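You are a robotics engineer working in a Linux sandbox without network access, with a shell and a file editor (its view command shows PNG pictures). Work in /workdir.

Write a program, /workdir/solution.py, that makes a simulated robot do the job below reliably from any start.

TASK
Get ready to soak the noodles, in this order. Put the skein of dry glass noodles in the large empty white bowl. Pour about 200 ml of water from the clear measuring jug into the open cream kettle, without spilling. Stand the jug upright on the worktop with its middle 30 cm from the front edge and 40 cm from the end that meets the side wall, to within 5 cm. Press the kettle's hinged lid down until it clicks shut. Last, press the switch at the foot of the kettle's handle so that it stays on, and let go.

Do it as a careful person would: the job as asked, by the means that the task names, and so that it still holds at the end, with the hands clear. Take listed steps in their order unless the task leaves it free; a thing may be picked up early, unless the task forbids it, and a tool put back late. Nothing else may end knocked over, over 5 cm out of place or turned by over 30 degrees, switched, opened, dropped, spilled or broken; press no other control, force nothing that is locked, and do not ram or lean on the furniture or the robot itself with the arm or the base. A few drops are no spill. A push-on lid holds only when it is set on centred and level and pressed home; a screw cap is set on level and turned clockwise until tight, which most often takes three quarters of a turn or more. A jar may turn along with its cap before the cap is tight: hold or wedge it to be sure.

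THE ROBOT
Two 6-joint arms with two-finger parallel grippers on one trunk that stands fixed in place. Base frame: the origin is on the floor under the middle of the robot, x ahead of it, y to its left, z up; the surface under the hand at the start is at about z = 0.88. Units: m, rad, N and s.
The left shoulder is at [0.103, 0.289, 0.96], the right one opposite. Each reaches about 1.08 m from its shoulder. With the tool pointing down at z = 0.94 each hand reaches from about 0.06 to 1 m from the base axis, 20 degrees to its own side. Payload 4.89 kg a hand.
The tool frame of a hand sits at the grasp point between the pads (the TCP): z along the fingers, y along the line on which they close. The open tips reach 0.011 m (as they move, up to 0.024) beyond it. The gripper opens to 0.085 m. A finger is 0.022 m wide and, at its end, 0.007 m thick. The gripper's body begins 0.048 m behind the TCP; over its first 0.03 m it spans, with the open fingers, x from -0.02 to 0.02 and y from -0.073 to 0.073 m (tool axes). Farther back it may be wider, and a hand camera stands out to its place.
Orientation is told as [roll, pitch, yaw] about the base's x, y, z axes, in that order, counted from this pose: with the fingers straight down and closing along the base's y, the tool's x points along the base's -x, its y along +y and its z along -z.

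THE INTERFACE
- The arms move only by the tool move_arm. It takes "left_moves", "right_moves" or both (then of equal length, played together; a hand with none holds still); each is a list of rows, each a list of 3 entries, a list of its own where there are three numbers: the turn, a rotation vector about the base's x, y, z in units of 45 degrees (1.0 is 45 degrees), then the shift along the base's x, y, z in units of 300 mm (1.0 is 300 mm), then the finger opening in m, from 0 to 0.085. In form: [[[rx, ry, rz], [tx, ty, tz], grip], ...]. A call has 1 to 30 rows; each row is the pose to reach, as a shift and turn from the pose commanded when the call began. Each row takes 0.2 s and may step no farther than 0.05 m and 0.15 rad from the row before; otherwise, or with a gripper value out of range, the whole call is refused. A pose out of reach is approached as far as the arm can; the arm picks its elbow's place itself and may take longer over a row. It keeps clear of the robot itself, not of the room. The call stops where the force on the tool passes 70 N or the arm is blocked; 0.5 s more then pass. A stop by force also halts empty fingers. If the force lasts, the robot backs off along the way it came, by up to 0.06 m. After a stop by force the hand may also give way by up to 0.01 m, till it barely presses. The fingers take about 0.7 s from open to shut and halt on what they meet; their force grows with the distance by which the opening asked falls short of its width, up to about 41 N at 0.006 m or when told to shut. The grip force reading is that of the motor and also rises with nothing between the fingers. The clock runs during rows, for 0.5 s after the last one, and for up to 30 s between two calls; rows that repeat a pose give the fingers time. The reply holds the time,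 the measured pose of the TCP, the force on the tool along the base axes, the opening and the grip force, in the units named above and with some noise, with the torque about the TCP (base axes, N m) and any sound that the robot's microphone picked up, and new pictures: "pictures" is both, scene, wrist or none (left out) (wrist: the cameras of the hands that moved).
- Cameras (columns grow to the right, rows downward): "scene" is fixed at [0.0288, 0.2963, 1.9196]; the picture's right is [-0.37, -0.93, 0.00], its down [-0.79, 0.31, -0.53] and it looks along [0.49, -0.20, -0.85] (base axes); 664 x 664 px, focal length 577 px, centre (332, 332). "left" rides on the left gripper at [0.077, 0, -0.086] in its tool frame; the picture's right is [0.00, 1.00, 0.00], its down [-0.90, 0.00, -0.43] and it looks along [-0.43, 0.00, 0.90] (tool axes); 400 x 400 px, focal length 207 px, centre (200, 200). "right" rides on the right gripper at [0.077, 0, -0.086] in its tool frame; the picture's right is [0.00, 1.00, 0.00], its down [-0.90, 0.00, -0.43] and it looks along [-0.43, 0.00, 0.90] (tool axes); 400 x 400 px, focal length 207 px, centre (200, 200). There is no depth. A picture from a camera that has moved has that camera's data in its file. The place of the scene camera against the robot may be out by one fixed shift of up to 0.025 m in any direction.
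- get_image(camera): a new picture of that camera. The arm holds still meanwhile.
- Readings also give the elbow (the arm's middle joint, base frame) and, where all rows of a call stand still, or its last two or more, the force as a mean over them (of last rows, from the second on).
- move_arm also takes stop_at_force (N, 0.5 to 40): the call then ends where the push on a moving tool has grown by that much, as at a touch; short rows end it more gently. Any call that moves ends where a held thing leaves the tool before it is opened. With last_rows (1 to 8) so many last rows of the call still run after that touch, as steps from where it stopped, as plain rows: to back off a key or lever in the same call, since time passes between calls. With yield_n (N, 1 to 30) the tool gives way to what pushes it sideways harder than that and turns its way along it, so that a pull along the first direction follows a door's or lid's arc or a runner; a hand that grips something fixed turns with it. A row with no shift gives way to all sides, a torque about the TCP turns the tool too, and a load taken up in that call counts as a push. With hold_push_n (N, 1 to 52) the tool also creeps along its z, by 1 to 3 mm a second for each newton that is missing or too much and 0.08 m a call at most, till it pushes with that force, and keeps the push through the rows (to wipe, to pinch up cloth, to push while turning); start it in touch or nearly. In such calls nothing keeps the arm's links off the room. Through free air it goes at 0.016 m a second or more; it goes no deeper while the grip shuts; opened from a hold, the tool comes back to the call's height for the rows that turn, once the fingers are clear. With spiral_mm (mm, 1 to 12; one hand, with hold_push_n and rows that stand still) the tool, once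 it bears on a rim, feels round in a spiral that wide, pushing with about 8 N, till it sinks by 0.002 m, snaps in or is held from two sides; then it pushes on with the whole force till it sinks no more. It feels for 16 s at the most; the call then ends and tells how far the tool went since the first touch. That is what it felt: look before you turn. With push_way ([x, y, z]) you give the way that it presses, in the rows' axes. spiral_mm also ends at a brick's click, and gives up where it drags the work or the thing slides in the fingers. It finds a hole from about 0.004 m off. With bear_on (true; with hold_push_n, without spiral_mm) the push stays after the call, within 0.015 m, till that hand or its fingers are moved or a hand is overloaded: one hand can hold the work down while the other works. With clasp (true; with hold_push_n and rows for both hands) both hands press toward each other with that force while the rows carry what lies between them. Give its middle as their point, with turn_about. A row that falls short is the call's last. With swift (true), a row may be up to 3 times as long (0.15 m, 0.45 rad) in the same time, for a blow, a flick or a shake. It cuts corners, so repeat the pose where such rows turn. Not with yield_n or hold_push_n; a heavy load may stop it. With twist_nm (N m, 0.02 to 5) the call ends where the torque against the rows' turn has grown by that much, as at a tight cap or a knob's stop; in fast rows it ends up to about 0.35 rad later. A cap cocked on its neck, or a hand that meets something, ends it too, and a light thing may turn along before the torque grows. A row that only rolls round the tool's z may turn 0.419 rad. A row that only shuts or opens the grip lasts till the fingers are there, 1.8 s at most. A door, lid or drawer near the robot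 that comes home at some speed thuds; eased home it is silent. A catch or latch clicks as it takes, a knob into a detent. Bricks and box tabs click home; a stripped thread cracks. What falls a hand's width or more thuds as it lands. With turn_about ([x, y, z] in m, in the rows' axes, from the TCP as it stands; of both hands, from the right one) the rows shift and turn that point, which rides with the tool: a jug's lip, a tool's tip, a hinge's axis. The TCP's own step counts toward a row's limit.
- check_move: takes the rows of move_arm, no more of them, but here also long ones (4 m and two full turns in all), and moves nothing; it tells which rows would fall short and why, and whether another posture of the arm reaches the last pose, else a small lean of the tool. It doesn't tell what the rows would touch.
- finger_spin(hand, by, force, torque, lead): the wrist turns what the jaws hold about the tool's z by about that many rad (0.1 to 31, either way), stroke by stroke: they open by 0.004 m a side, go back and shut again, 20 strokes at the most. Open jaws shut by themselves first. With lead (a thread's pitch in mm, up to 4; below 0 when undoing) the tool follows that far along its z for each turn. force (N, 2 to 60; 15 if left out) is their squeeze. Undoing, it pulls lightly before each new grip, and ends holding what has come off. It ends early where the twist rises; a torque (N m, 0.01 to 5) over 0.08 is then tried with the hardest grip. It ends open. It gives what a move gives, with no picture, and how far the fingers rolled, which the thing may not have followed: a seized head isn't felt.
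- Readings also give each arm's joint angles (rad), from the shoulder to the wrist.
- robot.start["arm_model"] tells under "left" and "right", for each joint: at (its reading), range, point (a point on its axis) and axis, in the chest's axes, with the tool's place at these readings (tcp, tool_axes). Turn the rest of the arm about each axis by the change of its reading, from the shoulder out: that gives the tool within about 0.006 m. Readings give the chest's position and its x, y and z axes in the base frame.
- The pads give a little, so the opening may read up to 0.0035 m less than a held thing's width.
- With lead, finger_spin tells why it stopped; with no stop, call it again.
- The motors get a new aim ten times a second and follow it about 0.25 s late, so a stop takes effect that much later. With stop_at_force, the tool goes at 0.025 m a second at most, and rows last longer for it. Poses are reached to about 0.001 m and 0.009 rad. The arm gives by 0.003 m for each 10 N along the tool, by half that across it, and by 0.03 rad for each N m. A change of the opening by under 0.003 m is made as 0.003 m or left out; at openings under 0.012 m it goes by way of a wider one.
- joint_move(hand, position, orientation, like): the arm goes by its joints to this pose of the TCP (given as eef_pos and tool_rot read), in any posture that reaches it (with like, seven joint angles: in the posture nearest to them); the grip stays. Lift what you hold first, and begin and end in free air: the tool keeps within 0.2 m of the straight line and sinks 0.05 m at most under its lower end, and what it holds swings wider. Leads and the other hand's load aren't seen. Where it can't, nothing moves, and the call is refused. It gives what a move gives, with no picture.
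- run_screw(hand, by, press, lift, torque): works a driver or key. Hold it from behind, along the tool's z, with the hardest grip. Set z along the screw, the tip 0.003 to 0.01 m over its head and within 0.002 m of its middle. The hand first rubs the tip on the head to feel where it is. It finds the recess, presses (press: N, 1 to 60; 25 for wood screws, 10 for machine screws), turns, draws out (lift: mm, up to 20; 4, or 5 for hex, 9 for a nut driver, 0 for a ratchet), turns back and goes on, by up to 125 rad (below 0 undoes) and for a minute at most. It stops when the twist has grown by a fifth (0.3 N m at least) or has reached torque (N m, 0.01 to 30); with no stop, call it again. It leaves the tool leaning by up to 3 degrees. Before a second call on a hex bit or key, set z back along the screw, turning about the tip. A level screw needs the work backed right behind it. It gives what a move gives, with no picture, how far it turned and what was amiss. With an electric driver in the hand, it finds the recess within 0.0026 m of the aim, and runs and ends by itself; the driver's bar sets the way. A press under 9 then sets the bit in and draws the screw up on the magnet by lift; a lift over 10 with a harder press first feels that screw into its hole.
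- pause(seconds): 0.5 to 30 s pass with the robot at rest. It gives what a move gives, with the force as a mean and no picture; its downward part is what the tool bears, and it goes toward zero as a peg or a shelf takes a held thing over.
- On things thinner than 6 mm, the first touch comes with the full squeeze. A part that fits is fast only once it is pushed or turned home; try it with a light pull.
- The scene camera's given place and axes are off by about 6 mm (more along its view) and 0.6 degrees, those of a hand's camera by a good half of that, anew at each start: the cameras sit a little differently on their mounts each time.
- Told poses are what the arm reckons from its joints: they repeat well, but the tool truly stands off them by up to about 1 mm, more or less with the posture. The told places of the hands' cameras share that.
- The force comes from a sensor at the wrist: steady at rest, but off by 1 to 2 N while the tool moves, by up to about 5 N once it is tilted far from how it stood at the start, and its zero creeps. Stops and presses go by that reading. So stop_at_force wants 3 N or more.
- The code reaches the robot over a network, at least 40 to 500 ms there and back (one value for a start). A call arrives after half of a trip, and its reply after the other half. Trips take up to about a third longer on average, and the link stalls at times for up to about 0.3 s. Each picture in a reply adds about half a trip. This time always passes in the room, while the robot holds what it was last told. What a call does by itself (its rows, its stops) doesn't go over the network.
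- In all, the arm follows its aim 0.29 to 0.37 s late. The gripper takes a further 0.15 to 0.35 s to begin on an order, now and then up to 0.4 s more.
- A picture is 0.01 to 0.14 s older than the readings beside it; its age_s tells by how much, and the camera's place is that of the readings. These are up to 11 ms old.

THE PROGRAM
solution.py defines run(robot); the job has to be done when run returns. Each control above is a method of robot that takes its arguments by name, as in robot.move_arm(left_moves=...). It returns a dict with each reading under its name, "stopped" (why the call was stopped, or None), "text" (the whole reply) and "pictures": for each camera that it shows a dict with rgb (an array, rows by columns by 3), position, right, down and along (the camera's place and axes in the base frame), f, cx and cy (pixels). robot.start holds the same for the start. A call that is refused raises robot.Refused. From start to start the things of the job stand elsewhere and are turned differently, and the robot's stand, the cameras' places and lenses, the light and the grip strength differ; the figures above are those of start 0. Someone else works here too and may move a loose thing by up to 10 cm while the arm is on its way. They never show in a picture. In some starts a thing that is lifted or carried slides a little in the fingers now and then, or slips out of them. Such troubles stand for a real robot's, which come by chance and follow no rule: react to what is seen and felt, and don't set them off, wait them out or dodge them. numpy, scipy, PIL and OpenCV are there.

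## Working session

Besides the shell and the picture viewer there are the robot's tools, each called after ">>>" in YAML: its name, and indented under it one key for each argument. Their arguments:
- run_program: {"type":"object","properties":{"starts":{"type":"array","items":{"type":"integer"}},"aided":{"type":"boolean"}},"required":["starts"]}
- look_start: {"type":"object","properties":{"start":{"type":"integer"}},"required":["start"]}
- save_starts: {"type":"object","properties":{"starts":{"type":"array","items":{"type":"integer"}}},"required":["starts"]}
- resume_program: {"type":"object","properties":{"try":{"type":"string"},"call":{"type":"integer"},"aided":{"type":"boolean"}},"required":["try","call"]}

Start 0 reads:
clock: 0.0
left_eef_pos: [0.4024, 0.3908, 1.3006]
left_tool_rot: [0.0, 0.0, 0.0]
left_force: [0.0, 0.0, 0.0]
left_ft_torque: [0.0, 0.0, 0.0]
left_grip_width: 0.0852
left_finger_force: 0.0
left_joint angles: [-0.316, -0.316, 0.0, 1.414, 1.096, 1.571, -0.314]
left_elbow: [-0.0642, 0.3719, 1.3638]
right_eef_pos: [0.3877, -0.0025, 1.3008]
right_tool_rot: [0.0, 0.0, 0.0]
right_force: [0.0, 0.0, 0.0]
right_ft_torque: [0.0, 0.0, 0.0]
right_grip_width: 0.0852
right_finger_force: 0.2
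right_joint angles: [0.649, 0.133, 0.0, 1.012, 1.147, 1.571, 0.649]
right_elbow: [0.1009, -0.3801, 1.3808]
chest position: [-0.0001, -0.0, 0.96]
chest axes: [[1.0, -0.0002, 0.0], [0.0002, 1.0, 0.0], [0.0, 0.0, 1.0]]
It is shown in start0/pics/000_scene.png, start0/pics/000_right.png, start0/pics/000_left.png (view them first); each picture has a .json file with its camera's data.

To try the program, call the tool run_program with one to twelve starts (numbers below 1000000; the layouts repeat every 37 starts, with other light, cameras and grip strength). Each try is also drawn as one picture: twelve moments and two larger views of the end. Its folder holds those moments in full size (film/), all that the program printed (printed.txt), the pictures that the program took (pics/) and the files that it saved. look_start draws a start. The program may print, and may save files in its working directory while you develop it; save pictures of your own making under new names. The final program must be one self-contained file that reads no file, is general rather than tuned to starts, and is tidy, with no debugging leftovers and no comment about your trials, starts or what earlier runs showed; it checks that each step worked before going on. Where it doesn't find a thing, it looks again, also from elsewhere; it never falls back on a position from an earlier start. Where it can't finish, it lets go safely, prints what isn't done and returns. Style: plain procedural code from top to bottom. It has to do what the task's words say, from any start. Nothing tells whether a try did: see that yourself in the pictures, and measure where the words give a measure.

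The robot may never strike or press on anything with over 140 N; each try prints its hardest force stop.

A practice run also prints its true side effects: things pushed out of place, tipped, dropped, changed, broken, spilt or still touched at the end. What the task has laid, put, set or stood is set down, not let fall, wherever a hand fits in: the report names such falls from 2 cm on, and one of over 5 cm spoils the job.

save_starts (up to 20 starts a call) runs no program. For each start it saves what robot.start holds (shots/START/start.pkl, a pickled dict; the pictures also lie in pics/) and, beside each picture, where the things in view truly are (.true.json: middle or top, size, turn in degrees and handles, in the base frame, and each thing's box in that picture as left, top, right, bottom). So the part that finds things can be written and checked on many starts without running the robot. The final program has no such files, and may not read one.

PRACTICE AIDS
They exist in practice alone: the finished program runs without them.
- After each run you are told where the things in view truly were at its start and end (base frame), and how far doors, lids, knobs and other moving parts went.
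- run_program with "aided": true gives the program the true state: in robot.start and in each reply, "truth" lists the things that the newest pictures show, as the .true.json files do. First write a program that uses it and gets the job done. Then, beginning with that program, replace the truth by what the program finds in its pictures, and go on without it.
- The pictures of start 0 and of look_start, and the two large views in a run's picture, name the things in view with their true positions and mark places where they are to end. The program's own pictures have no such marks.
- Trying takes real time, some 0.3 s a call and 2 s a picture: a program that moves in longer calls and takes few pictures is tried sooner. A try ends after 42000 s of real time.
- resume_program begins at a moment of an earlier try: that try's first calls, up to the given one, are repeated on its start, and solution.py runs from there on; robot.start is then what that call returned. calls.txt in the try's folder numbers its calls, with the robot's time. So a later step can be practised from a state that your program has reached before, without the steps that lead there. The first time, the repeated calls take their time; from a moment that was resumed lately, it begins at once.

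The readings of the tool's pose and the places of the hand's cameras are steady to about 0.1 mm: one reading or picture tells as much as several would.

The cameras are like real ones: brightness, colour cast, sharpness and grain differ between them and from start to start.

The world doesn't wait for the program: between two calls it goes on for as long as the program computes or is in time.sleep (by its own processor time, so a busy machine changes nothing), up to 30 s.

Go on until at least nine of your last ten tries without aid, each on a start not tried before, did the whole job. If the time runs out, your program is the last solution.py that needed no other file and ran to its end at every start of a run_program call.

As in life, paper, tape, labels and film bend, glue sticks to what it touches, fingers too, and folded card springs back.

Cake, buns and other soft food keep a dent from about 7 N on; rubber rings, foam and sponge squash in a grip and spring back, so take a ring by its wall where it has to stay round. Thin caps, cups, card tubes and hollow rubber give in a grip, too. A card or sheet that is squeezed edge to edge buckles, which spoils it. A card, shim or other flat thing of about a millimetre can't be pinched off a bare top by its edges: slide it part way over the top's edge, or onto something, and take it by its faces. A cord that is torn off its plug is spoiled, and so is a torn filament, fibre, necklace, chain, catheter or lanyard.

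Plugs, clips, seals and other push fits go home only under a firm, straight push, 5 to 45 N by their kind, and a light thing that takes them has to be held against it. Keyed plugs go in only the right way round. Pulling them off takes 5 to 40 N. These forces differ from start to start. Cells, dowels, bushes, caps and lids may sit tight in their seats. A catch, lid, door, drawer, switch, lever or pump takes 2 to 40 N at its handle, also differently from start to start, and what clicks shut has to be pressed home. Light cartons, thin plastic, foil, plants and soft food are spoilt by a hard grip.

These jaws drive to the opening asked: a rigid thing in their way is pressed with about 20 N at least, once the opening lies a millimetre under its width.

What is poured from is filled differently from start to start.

```bash
cd /workdir && ls -laR . | head -50 && cat start0/pics/*.json && nproc && free -g && python3 -c "import numpy, scipy, cv2, PIL, sys; print(sys.version, numpy.__version__, scipy.__version__, cv2.__version__, PIL.__version__)"; pip list 2>/dev/null | head -50
```

```text
.:
total 16
drwxr-xr-x  4 agent agent 4096 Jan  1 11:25 .
drwxr-xr-x 22 root  root  4096 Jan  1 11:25 ..
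drwxr-xr-x  2 agent agent 4096 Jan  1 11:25 pics
drwxr-xr-x  3 agent agent 4096 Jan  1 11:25 start0

./pics:
total 8
drwxr-xr-x 2 agent agent 4096 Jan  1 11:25 .
drwxr-xr-x 4 agent agent 4096 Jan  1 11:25 ..

./start0:
total 12
drwxr-xr-x 3 agent agent 4096 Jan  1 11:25 .
drwxr-xr-x 4 agent agent 4096 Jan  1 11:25 ..
drwxr-xr-x 2 agent agent 4096 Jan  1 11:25 pics

./start0/pics:
total 976
drwxr-xr-x 2 agent agent   4096 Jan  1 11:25 .
drwxr-xr-x 3 agent agent   4096 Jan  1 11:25 ..
-rw-r--r-- 1 agent agent    196 Jan  1  1970 000_left.json
-rw-r--r-- 1 agent agent 212871 Jan  1  1970 000_left.png
-rw-r--r-- 1 agent agent    195 Jan  1  1970 000_right.json
-rw-r--r-- 1 agent agent 238530 Jan  1  1970 000_right.png
-rw-r--r-- 1 agent agent    198 Jan  1  1970 000_scene.json
-rw-r--r-- 1 agent agent 523634 Jan  1  1970 000_scene.png
{"position": [0.3252, 0.3907, 1.387], "right": [-0.0022, 1.0, -0.0011], "down": [0.9032, 0.0024, 0.4292], "along": [0.4292, -0.0001, -0.9032], "f": 207.0, "cx": 200.0, "cy": 200.0, "age_s": 0.036}{"position": [0.3112, -0.0027, 1.3866], "right": [-0.0019, 1.0, -0.0004], "down": [0.903, 0.0018, 0.4296], "along": [0.4296, 0.0005, -0.903], "f": 207.0, "cx": 200.0, "cy": 200.0, "age_s": 0.019}{"position": [0.0288, 0.2963, 1.9196], "right": [-0.3705, -0.9288, 0.0], "down": [-0.7873, 0.314, -0.5306], "along": [0.4928, -0.1966, -0.8476], "f": 577.3, "cx": 332.0, "cy": 332.0, "age_s": 0.096}2
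               total        used        free      shared  buff/cache   available
Mem:               3           0           3           0           0           3
Swap:              0           0           0
3.13.15 (main, Aug  5 2026, 12:25:43) [GCC 15.3.0] 2.3.5 1.16.1 4.12.0 12.3.0
```

View /workdir/start0/pics/000_scene.png

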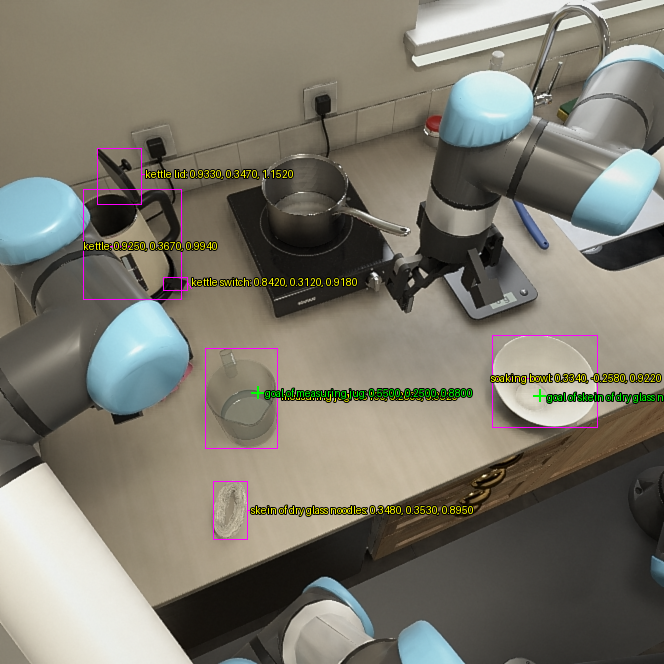

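View /workdir/start0/pics/000_right.png

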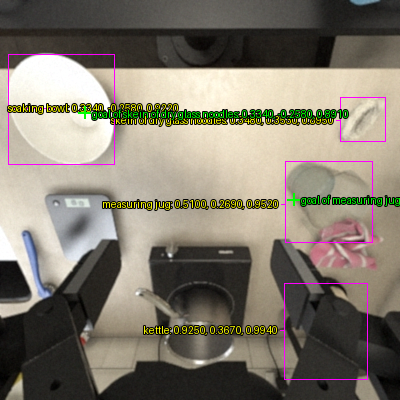

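View /workdir/start0/pics/000_left.png

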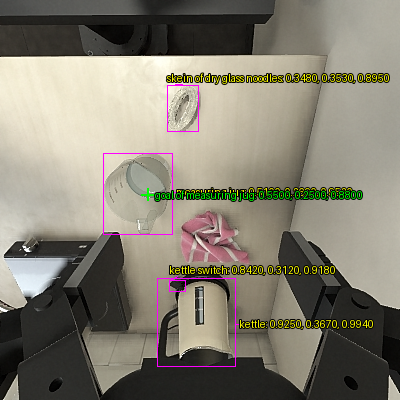

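>>> save_starts:
  starts: [0,1,2,3,4,5,6,7,8,9,10,11,12,13,14,15,16,17,18,19]

```text
shots/0: start.pkl, pics/000_scene.true.json, pics/000_right.true.json, pics/000_left.true.json
shots/1: start.pkl, pics/000_scene.true.json, pics/000_right.true.json, pics/000_left.true.json
shots/2: start.pkl, pics/000_scene.true.json, pics/000_right.true.json, pics/000_left.true.json
shots/3: start.pkl, pics/000_scene.true.json, pics/000_right.true.json, pics/000_left.true.json
shots/4: start.pkl, pics/000_scene.true.json, pics/000_right.true.json, pics/000_left.true.json
shots/5: start.pkl, pics/000_scene.true.json, pics/000_right.true.json, pics/000_left.true.json
shots/6: start.pkl, pics/000_scene.true.json, pics/000_right.true.json, pics/000_left.true.json
shots/7: start.pkl, pics/000_scene.true.json, pics/000_right.true.json, pics/000_left.true.json
shots/8: start.pkl, pics/000_scene.true.json, pics/000_right.true.json, pics/000_left.true.json
shots/9: start.pkl, pics/000_scene.true.json, pics/000_right.true.json, pics/000_left.true.json
shots/10: start.pkl, pics/000_scene.true.json, pics/000_right.true.json, pics/000_left.true.json
shots/11: start.pkl, pics/000_scene.true.json, pics/000_right.true.json, pics/000_left.true.json
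shots/12: start.pkl, pics/000_scene.true.json, pics/000_right.true.json, pics/000_left.true.json
start 13: the simulator could not run this start; take another
shots/14: start.pkl, pics/000_scene.true.json, pics/000_right.true.json, pics/000_left.true.json
shots/15: start.pkl, pics/000_scene.true.json, pics/000_right.true.json, pics/000_left.true.json
shots/16: start.pkl, pics/000_scene.true.json, pics/000_right.true.json, pics/000_left.true.json
shots/17: start.pkl, pics/000_scene.true.json, pics/000_right.true.json, pics/000_left.true.json
shots/18: start.pkl, pics/000_scene.true.json, pics/000_right.true.json, pics/000_left.true.json
shots/19: start.pkl, pics/000_scene.true.json, pics/000_right.true.json, pics/000_left.true.json
```

>>> look_start:
  start: 1

```text
clock: 0.0
left_eef_pos: [0.3725, 0.2931, 1.3324]
left_tool_rot: [0.0, 0.0, -0.002]
left_force: [0.0, 0.0, 0.0]
left_ft_torque: [0.0, 0.0, 0.0]
left_grip_width: 0.0851
left_finger_force: 0.1
left_joint angles: [-0.023, -0.293, 0.0, 1.306, 1.012, 1.571, -0.024]
left_elbow: [-0.063, 0.4101, 1.3669]
right_eef_pos: [0.3866, -0.0327, 1.3013]
right_tool_rot: [0.0, -0.004, 0.002]
right_force: [0.0, 0.0, 0.0]
right_ft_torque: [0.0, 0.0, 0.0]
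right_grip_width: 0.0851
right_finger_force: 0.0
right_joint angles: [0.604, 0.07, 0.0, 1.082, 1.155, 1.573, 0.602]
right_elbow: [0.08, -0.3969, 1.3839]
chest position: [-0.0, 0.0001, 0.96]
chest axes: [[1.0, -0.0002, 0.0], [0.0002, 1.0, 0.0], [0.0, 0.0, 1.0]]
pictures: runs/002_start1/pics/000_scene.png, runs/002_start1/pics/000_right.png, runs/002_start1/pics/000_left.png
```

```bash
cd /workdir && ls -R shots/0 runs; cat shots/0/pics/000_scene.true.json; echo; cat shots/0/pics/000_left.true.json; python3 -c "
import pickle
d=pickle.load(open('shots/0/start.pkl','rb'))
for k,v in d.items():
    if k=='pictures':
        for c,p in v.items(): print(c,{a:(b if a!='rgb' else b.shape) for a,b in p.items()})
    else: print(k,v)
"
```

```text
runs:
002_start1

runs/002_start1:
pics

runs/002_start1/pics:
000_left.json
000_left.png
000_right.json
000_right.png
000_scene.json
000_scene.png

shots/0:
pics
start.pkl

shots/0/pics:
000_left.json
000_left.png
000_left.true.json
000_right.json
000_right.png
000_right.true.json
000_scene.json
000_scene.png
000_scene.true.json
{"time_s": 0.0, "things": [{"name": "skein of dry glass noodles", "centre": [0.348, 0.353, 0.895], "size": [0.1, 0.056, 0.03], "yaw": 150.0, "tilt": 0, "foot_top_z": [0.88, 0.91], "box": [213, 481, 247, 539]}, {"name": "soaking bowl", "centre": [0.334, -0.258, 0.922], "size": [0.19, 0.187, 0.085], "yaw": 4.0, "tilt": 0, "foot_top_z": [0.88, 0.965], "box": [492, 335, 597, 427]}, {"name": "measuring jug", "centre": [0.51, 0.269, 0.952], "size": [0.173, 0.12, 0.145], "yaw": 1.0, "tilt": 0, "foot_top_z": [0.88, 1.025], "handles": [[0.59, 0.271, 0.96]], "box": [205, 348, 277, 448]}, {"name": "kettle", "centre": [0.925, 0.367, 0.994], "size": [0.219, 0.156, 0.196], "yaw": -70.0, "tilt": 0, "foot_top_z": [0.896, 1.092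], "handles": [[0.957, 0.279, 1.009]], "box": [83, 189, 181, 299]}, {"name": "worktop left of the sink", "top": [0.45, -0.05, 0.88], "size": [0.84, 0.32], "yaw": -90.0}, {"name": "kettle lid", "centre": [0.933, 0.347, 1.152], "handles": [[0.939, 0.327, 1.172]], "moves": "turns", "axis": [0.94, 0.34, 0.0], "pivot": [0.935, 0.339, 1.095], "now": 82.0, "shut_open": [0.0, 82.0], "box": [97, 148, 141, 204]}, {"name": "kettle switch", "centre": [0.842, 0.312, 0.918], "handles": [[0.839, 0.308, 0.922]], "moves": "turns", "axis": [0.76, -0.64, 0.0], "pivot": [0.867, 0.341, 0.918], "now": 0.0, "shut_open": [0.0, 14.0], "box": [163, 277, 187, 290]}]}
{"time_s": 0.0, "things": [{"name": "skein of dry glass noodles", "centre": [0.348, 0.353, 0.895], "size": [0.1, 0.056, 0.03], "yaw": 150.0, "tilt": 0, "foot_top_z": [0.88, 0.91], "box": [167, 85, 198, 131]}, {"name": "soaking bowl", "centre": [0.334, -0.258, 0.922], "size": [0.19, 0.187, 0.085], "yaw": 4.0, "tilt": 0, "foot_top_z": [0.88, 0.965]}, {"name": "measuring jug", "centre": [0.51, 0.269, 0.952], "size": [0.173, 0.12, 0.145], "yaw": 1.0, "tilt": 0, "foot_top_z": [0.88, 1.025], "handles": [[0.59, 0.271, 0.96]], "box": [103, 153, 172, 234]}, {"name": "kettle", "centre": [0.925, 0.367, 0.994], "size": [0.219, 0.156, 0.196], "yaw": -70.0, "tilt": 0, "foot_top_z": [0.896, 1.092], "handles": [[0.957, 0.279, 1.009]], "box": [157, 278, 235, 366]}, {"name": "worktop left of the sink", "top": [0.45, -0.05, 0.88], "size": [0.84, 0.32], "yaw": -90.0}, {"name": "kettle lid", "centre": [0.933, 0.347, 1.152], "handles": [[0.939, 0.327, 1.172]], "moves": "turns", "axis": [0.94, 0.34, 0.0], "pivot": [0.935, 0.339, 1.095], "now": 82.0, "shut_open": [0.0, 82.0]}, {"name": "kettle switch", "centre": [0.842, 0.312, 0.918], "handles": [[0.839, 0.308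, 0.922]], "moves": "turns", "axis": [0.76, -0.64, 0.0], "pivot": [0.867, 0.341, 0.918], "now": 0.0, "shut_open": [0.0, 14.0], "box": [169, 280, 185, 291]}]}stopped None
text clock: 0.0
left_eef_pos: [0.4024, 0.3908, 1.3006]
left_tool_rot: [0.0, 0.0, 0.0]
left_force: [0.0, 0.0, 0.0]
left_ft_torque: [0.0, 0.0, 0.0]
left_grip_width: 0.0852
left_finger_force: 0.0
left_joint angles: [-0.316, -0.316, 0.0, 1.414, 1.096, 1.571, -0.314]
left_elbow: [-0.0642, 0.3719, 1.3638]
right_eef_pos: [0.3877, -0.0025, 1.3008]
right_tool_rot: [0.0, 0.0, 0.0]
right_force: [0.0, 0.0, 0.0]
right_ft_torque: [0.0, 0.0, 0.0]
right_grip_width: 0.0852
right_finger_force: 0.2
right_joint angles: [0.649, 0.133, 0.0, 1.012, 1.147, 1.571, 0.649]
right_elbow: [0.1009, -0.3801, 1.3808]
chest position: [-0.0001, -0.0, 0.96]
chest axes: [[1.0, -0.0002, 0.0], [0.0002, 1.0, 0.0], [0.0, 0.0, 1.0]]
clock 0.0
left_eef_pos [0.4024, 0.3908, 1.3006]
left_tool_rot [0.0, 0.0, 0.0]
left_force [0.0, 0.0, 0.0]
left_ft_torque [0.0, 0.0, 0.0]
left_grip_width 0.0852
left_finger_force 0.0
left_joint angles [-0.316, -0.316, 0.0, 1.414, 1.096, 1.571, -0.314]
left_elbow [-0.0642, 0.3719, 1.3638]
right_eef_pos [0.3877, -0.0025, 1.3008]
right_tool_rot [0.0, 0.0, 0.0]
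right_force [0.0, 0.0, 0.0]
right_ft_torque [0.0, 0.0, 0.0]
right_grip_width 0.0852
right_finger_force 0.2
right_joint angles [0.649, 0.133, 0.0, 1.012, 1.147, 1.571, 0.649]
right_elbow [0.1009, -0.3801, 1.3808]
chest position [-0.0001, -0.0, 0.96]
chest axes [[1.0, -0.0002, 0.0], [0.0002, 1.0, 0.0], [0.0, 0.0, 1.0]]
scene {'position': array([0.0288, 0.2963, 1.9196]), 'right': array([-0.3705, -0.9288,  0.    ]), 'down': array([-0.7873,  0.314 , -0.5306]), 'along': array([ 0.4928, -0.1966, -0.8476]), 'f': 577.3, 'cx': 332.0, 'cy': 332.0, 'age_s': 0.096, 'rgb': (664, 664, 3)}
right {'position': array([ 0.3112, -0.0027,  1.3866]), 'right': array([-1.9e-03,  1.0e+00, -4.0e-04]), 'down': array([0.903 , 0.0018, 0.4296]), 'along': array([ 4.296e-01,  5.000e-04, -9.030e-01]), 'f': 207.0, 'cx': 200.0, 'cy': 200.0, 'age_s': 0.019, 'rgb': (400, 400, 3)}
left {'position': array([0.3252, 0.3907, 1.387 ]), 'right': array([-0.0022,  1.    , -0.0011]), 'down': array([0.9032, 0.0024, 0.4292]), 'along': array([ 4.292e-01, -1.000e-04, -9.032e-01]), 'f': 207.0, 'cx': 200.0, 'cy': 200.0, 'age_s': 0.036, 'rgb': (400, 400, 3)}
arm_model {'left': {'at': [-0.31556, -0.3166, 0.0, 1.41337, 1.09624, 1.57062, -0.31486], 'range': [[-2.96706, 2.96706], [-1.65806, 1.95477], [0.0, 0.0], [0.03491, 2.86234], [-1.15192, 4.76475], [-2.96706, 2.96706], [-3.05433, 3.05433]], 'point': [[0.06, 0.42, 0.0], [0.1028, 0.2888, 0.0], [0.1028, 0.2888, 0.0], [-0.0636, 0.3723, 0.4039], [0.2679, 0.4805, 0.5828], [0.3073, 0.3598, 0.5828], [0.4024, 0.3908, 0.4828]], 'axis': [[0.0, 0.0, -1.0], [-0.3103, 0.9506, 0.0], [0.0, 0.0, 0.0], [-0.3103, 0.9506, 0.0], [0.3103, -0.9506, 0.0], [0.9506, 0.3103, -0.0005], [0.0005, 0.0002, 1.0]], 'slides': [False, False, False, False, False, False, False], 'tcp': [0.4023, 0.3907, 0.3407],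 'tool_axes': [[-1.0, -0.0007, 0.0005], [-0.0007, 1.0, -0.0002], [-0.0005, -0.0002, -1.0]]}, 'right': {'at': [0.64961, 0.13317, 0.0, 1.01264, 1.14598, 1.57045, 0.64891], 'range': [[-2.96706, 2.96706], [-1.65806, 1.95477], [0.0, 0.0], [0.03491, 2.86234], [-1.15192, 4.76475], [-2.96706, 2.96706], [-3.05433, 3.05433]], 'point': [[0.06, -0.42, 0.0], [-0.0235, -0.3101, 0.0], [-0.0235, -0.3101, 0.0], [0.1007, -0.3803, 0.4212], [0.3851, -0.1642, 0.5829], [0.3083, -0.0631, 0.5829], [0.3879, -0.0026, 0.4829]], 'axis': [[0.0, 0.0, 1.0], [-0.6049, 0.7963, 0.0], [0.0, 0.0, 0.0], [-0.6049, 0.7963, 0.0], [0.6049, -0.7963, 0.0], [-0.7963, -0.6049, -0.0002], [-0.0001, 0.0004, -1.0]], 'slides': [False, False, False, False, False, False, False], 'tcp': [0.3879, -0.0025, 0.3408], 'tool_axes': [[-1.0, -0.0008, 0.0001], [-0.0008, 1.0, 0.0004], [-0.0001, 0.0004, -1.0]]}}
```

>>> save_starts:
  starts: [20,21,22,23,24,25,26,27,28,29,30,31,32,33,34,35,36,50]

```text
start 20: the simulator could not run this start; take another
shots/21: start.pkl, pics/000_scene.true.json, pics/000_right.true.json, pics/000_left.true.json
shots/22: start.pkl, pics/000_scene.true.json, pics/000_right.true.json, pics/000_left.true.json
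shots/23: start.pkl, pics/000_scene.true.json, pics/000_right.true.json, pics/000_left.true.json
shots/24: start.pkl, pics/000_scene.true.json, pics/000_right.true.json, pics/000_left.true.json
shots/25: start.pkl, pics/000_scene.true.json, pics/000_right.true.json, pics/000_left.true.json
shots/26: start.pkl, pics/000_scene.true.json, pics/000_right.true.json, pics/000_left.true.json
shots/27: start.pkl, pics/000_scene.true.json, pics/000_right.true.json, pics/000_left.true.json
shots/28: start.pkl, pics/000_scene.true.json, pics/000_right.true.json, pics/000_left.true.json
shots/29: start.pkl, pics/000_scene.true.json, pics/000_right.true.json, pics/000_left.true.json
shots/30: start.pkl, pics/000_scene.true.json, pics/000_right.true.json, pics/000_left.true.json
shots/31: start.pkl, pics/000_scene.true.json, pics/000_right.true.json, pics/000_left.true.json
shots/32: start.pkl, pics/000_scene.true.json, pics/000_right.true.json, pics/000_left.true.json
shots/33: start.pkl, pics/000_scene.true.json, pics/000_right.true.json, pics/000_left.true.json
shots/34: start.pkl, pics/000_scene.true.json, pics/000_right.true.json, pics/000_left.true.json
shots/35: start.pkl, pics/000_scene.true.json, pics/000_right.true.json, pics/000_left.true.json
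shots/36: start.pkl, pics/000_scene.true.json, pics/000_right.true.json, pics/000_left.true.json
start 50: the simulator could not run this start; take another
```

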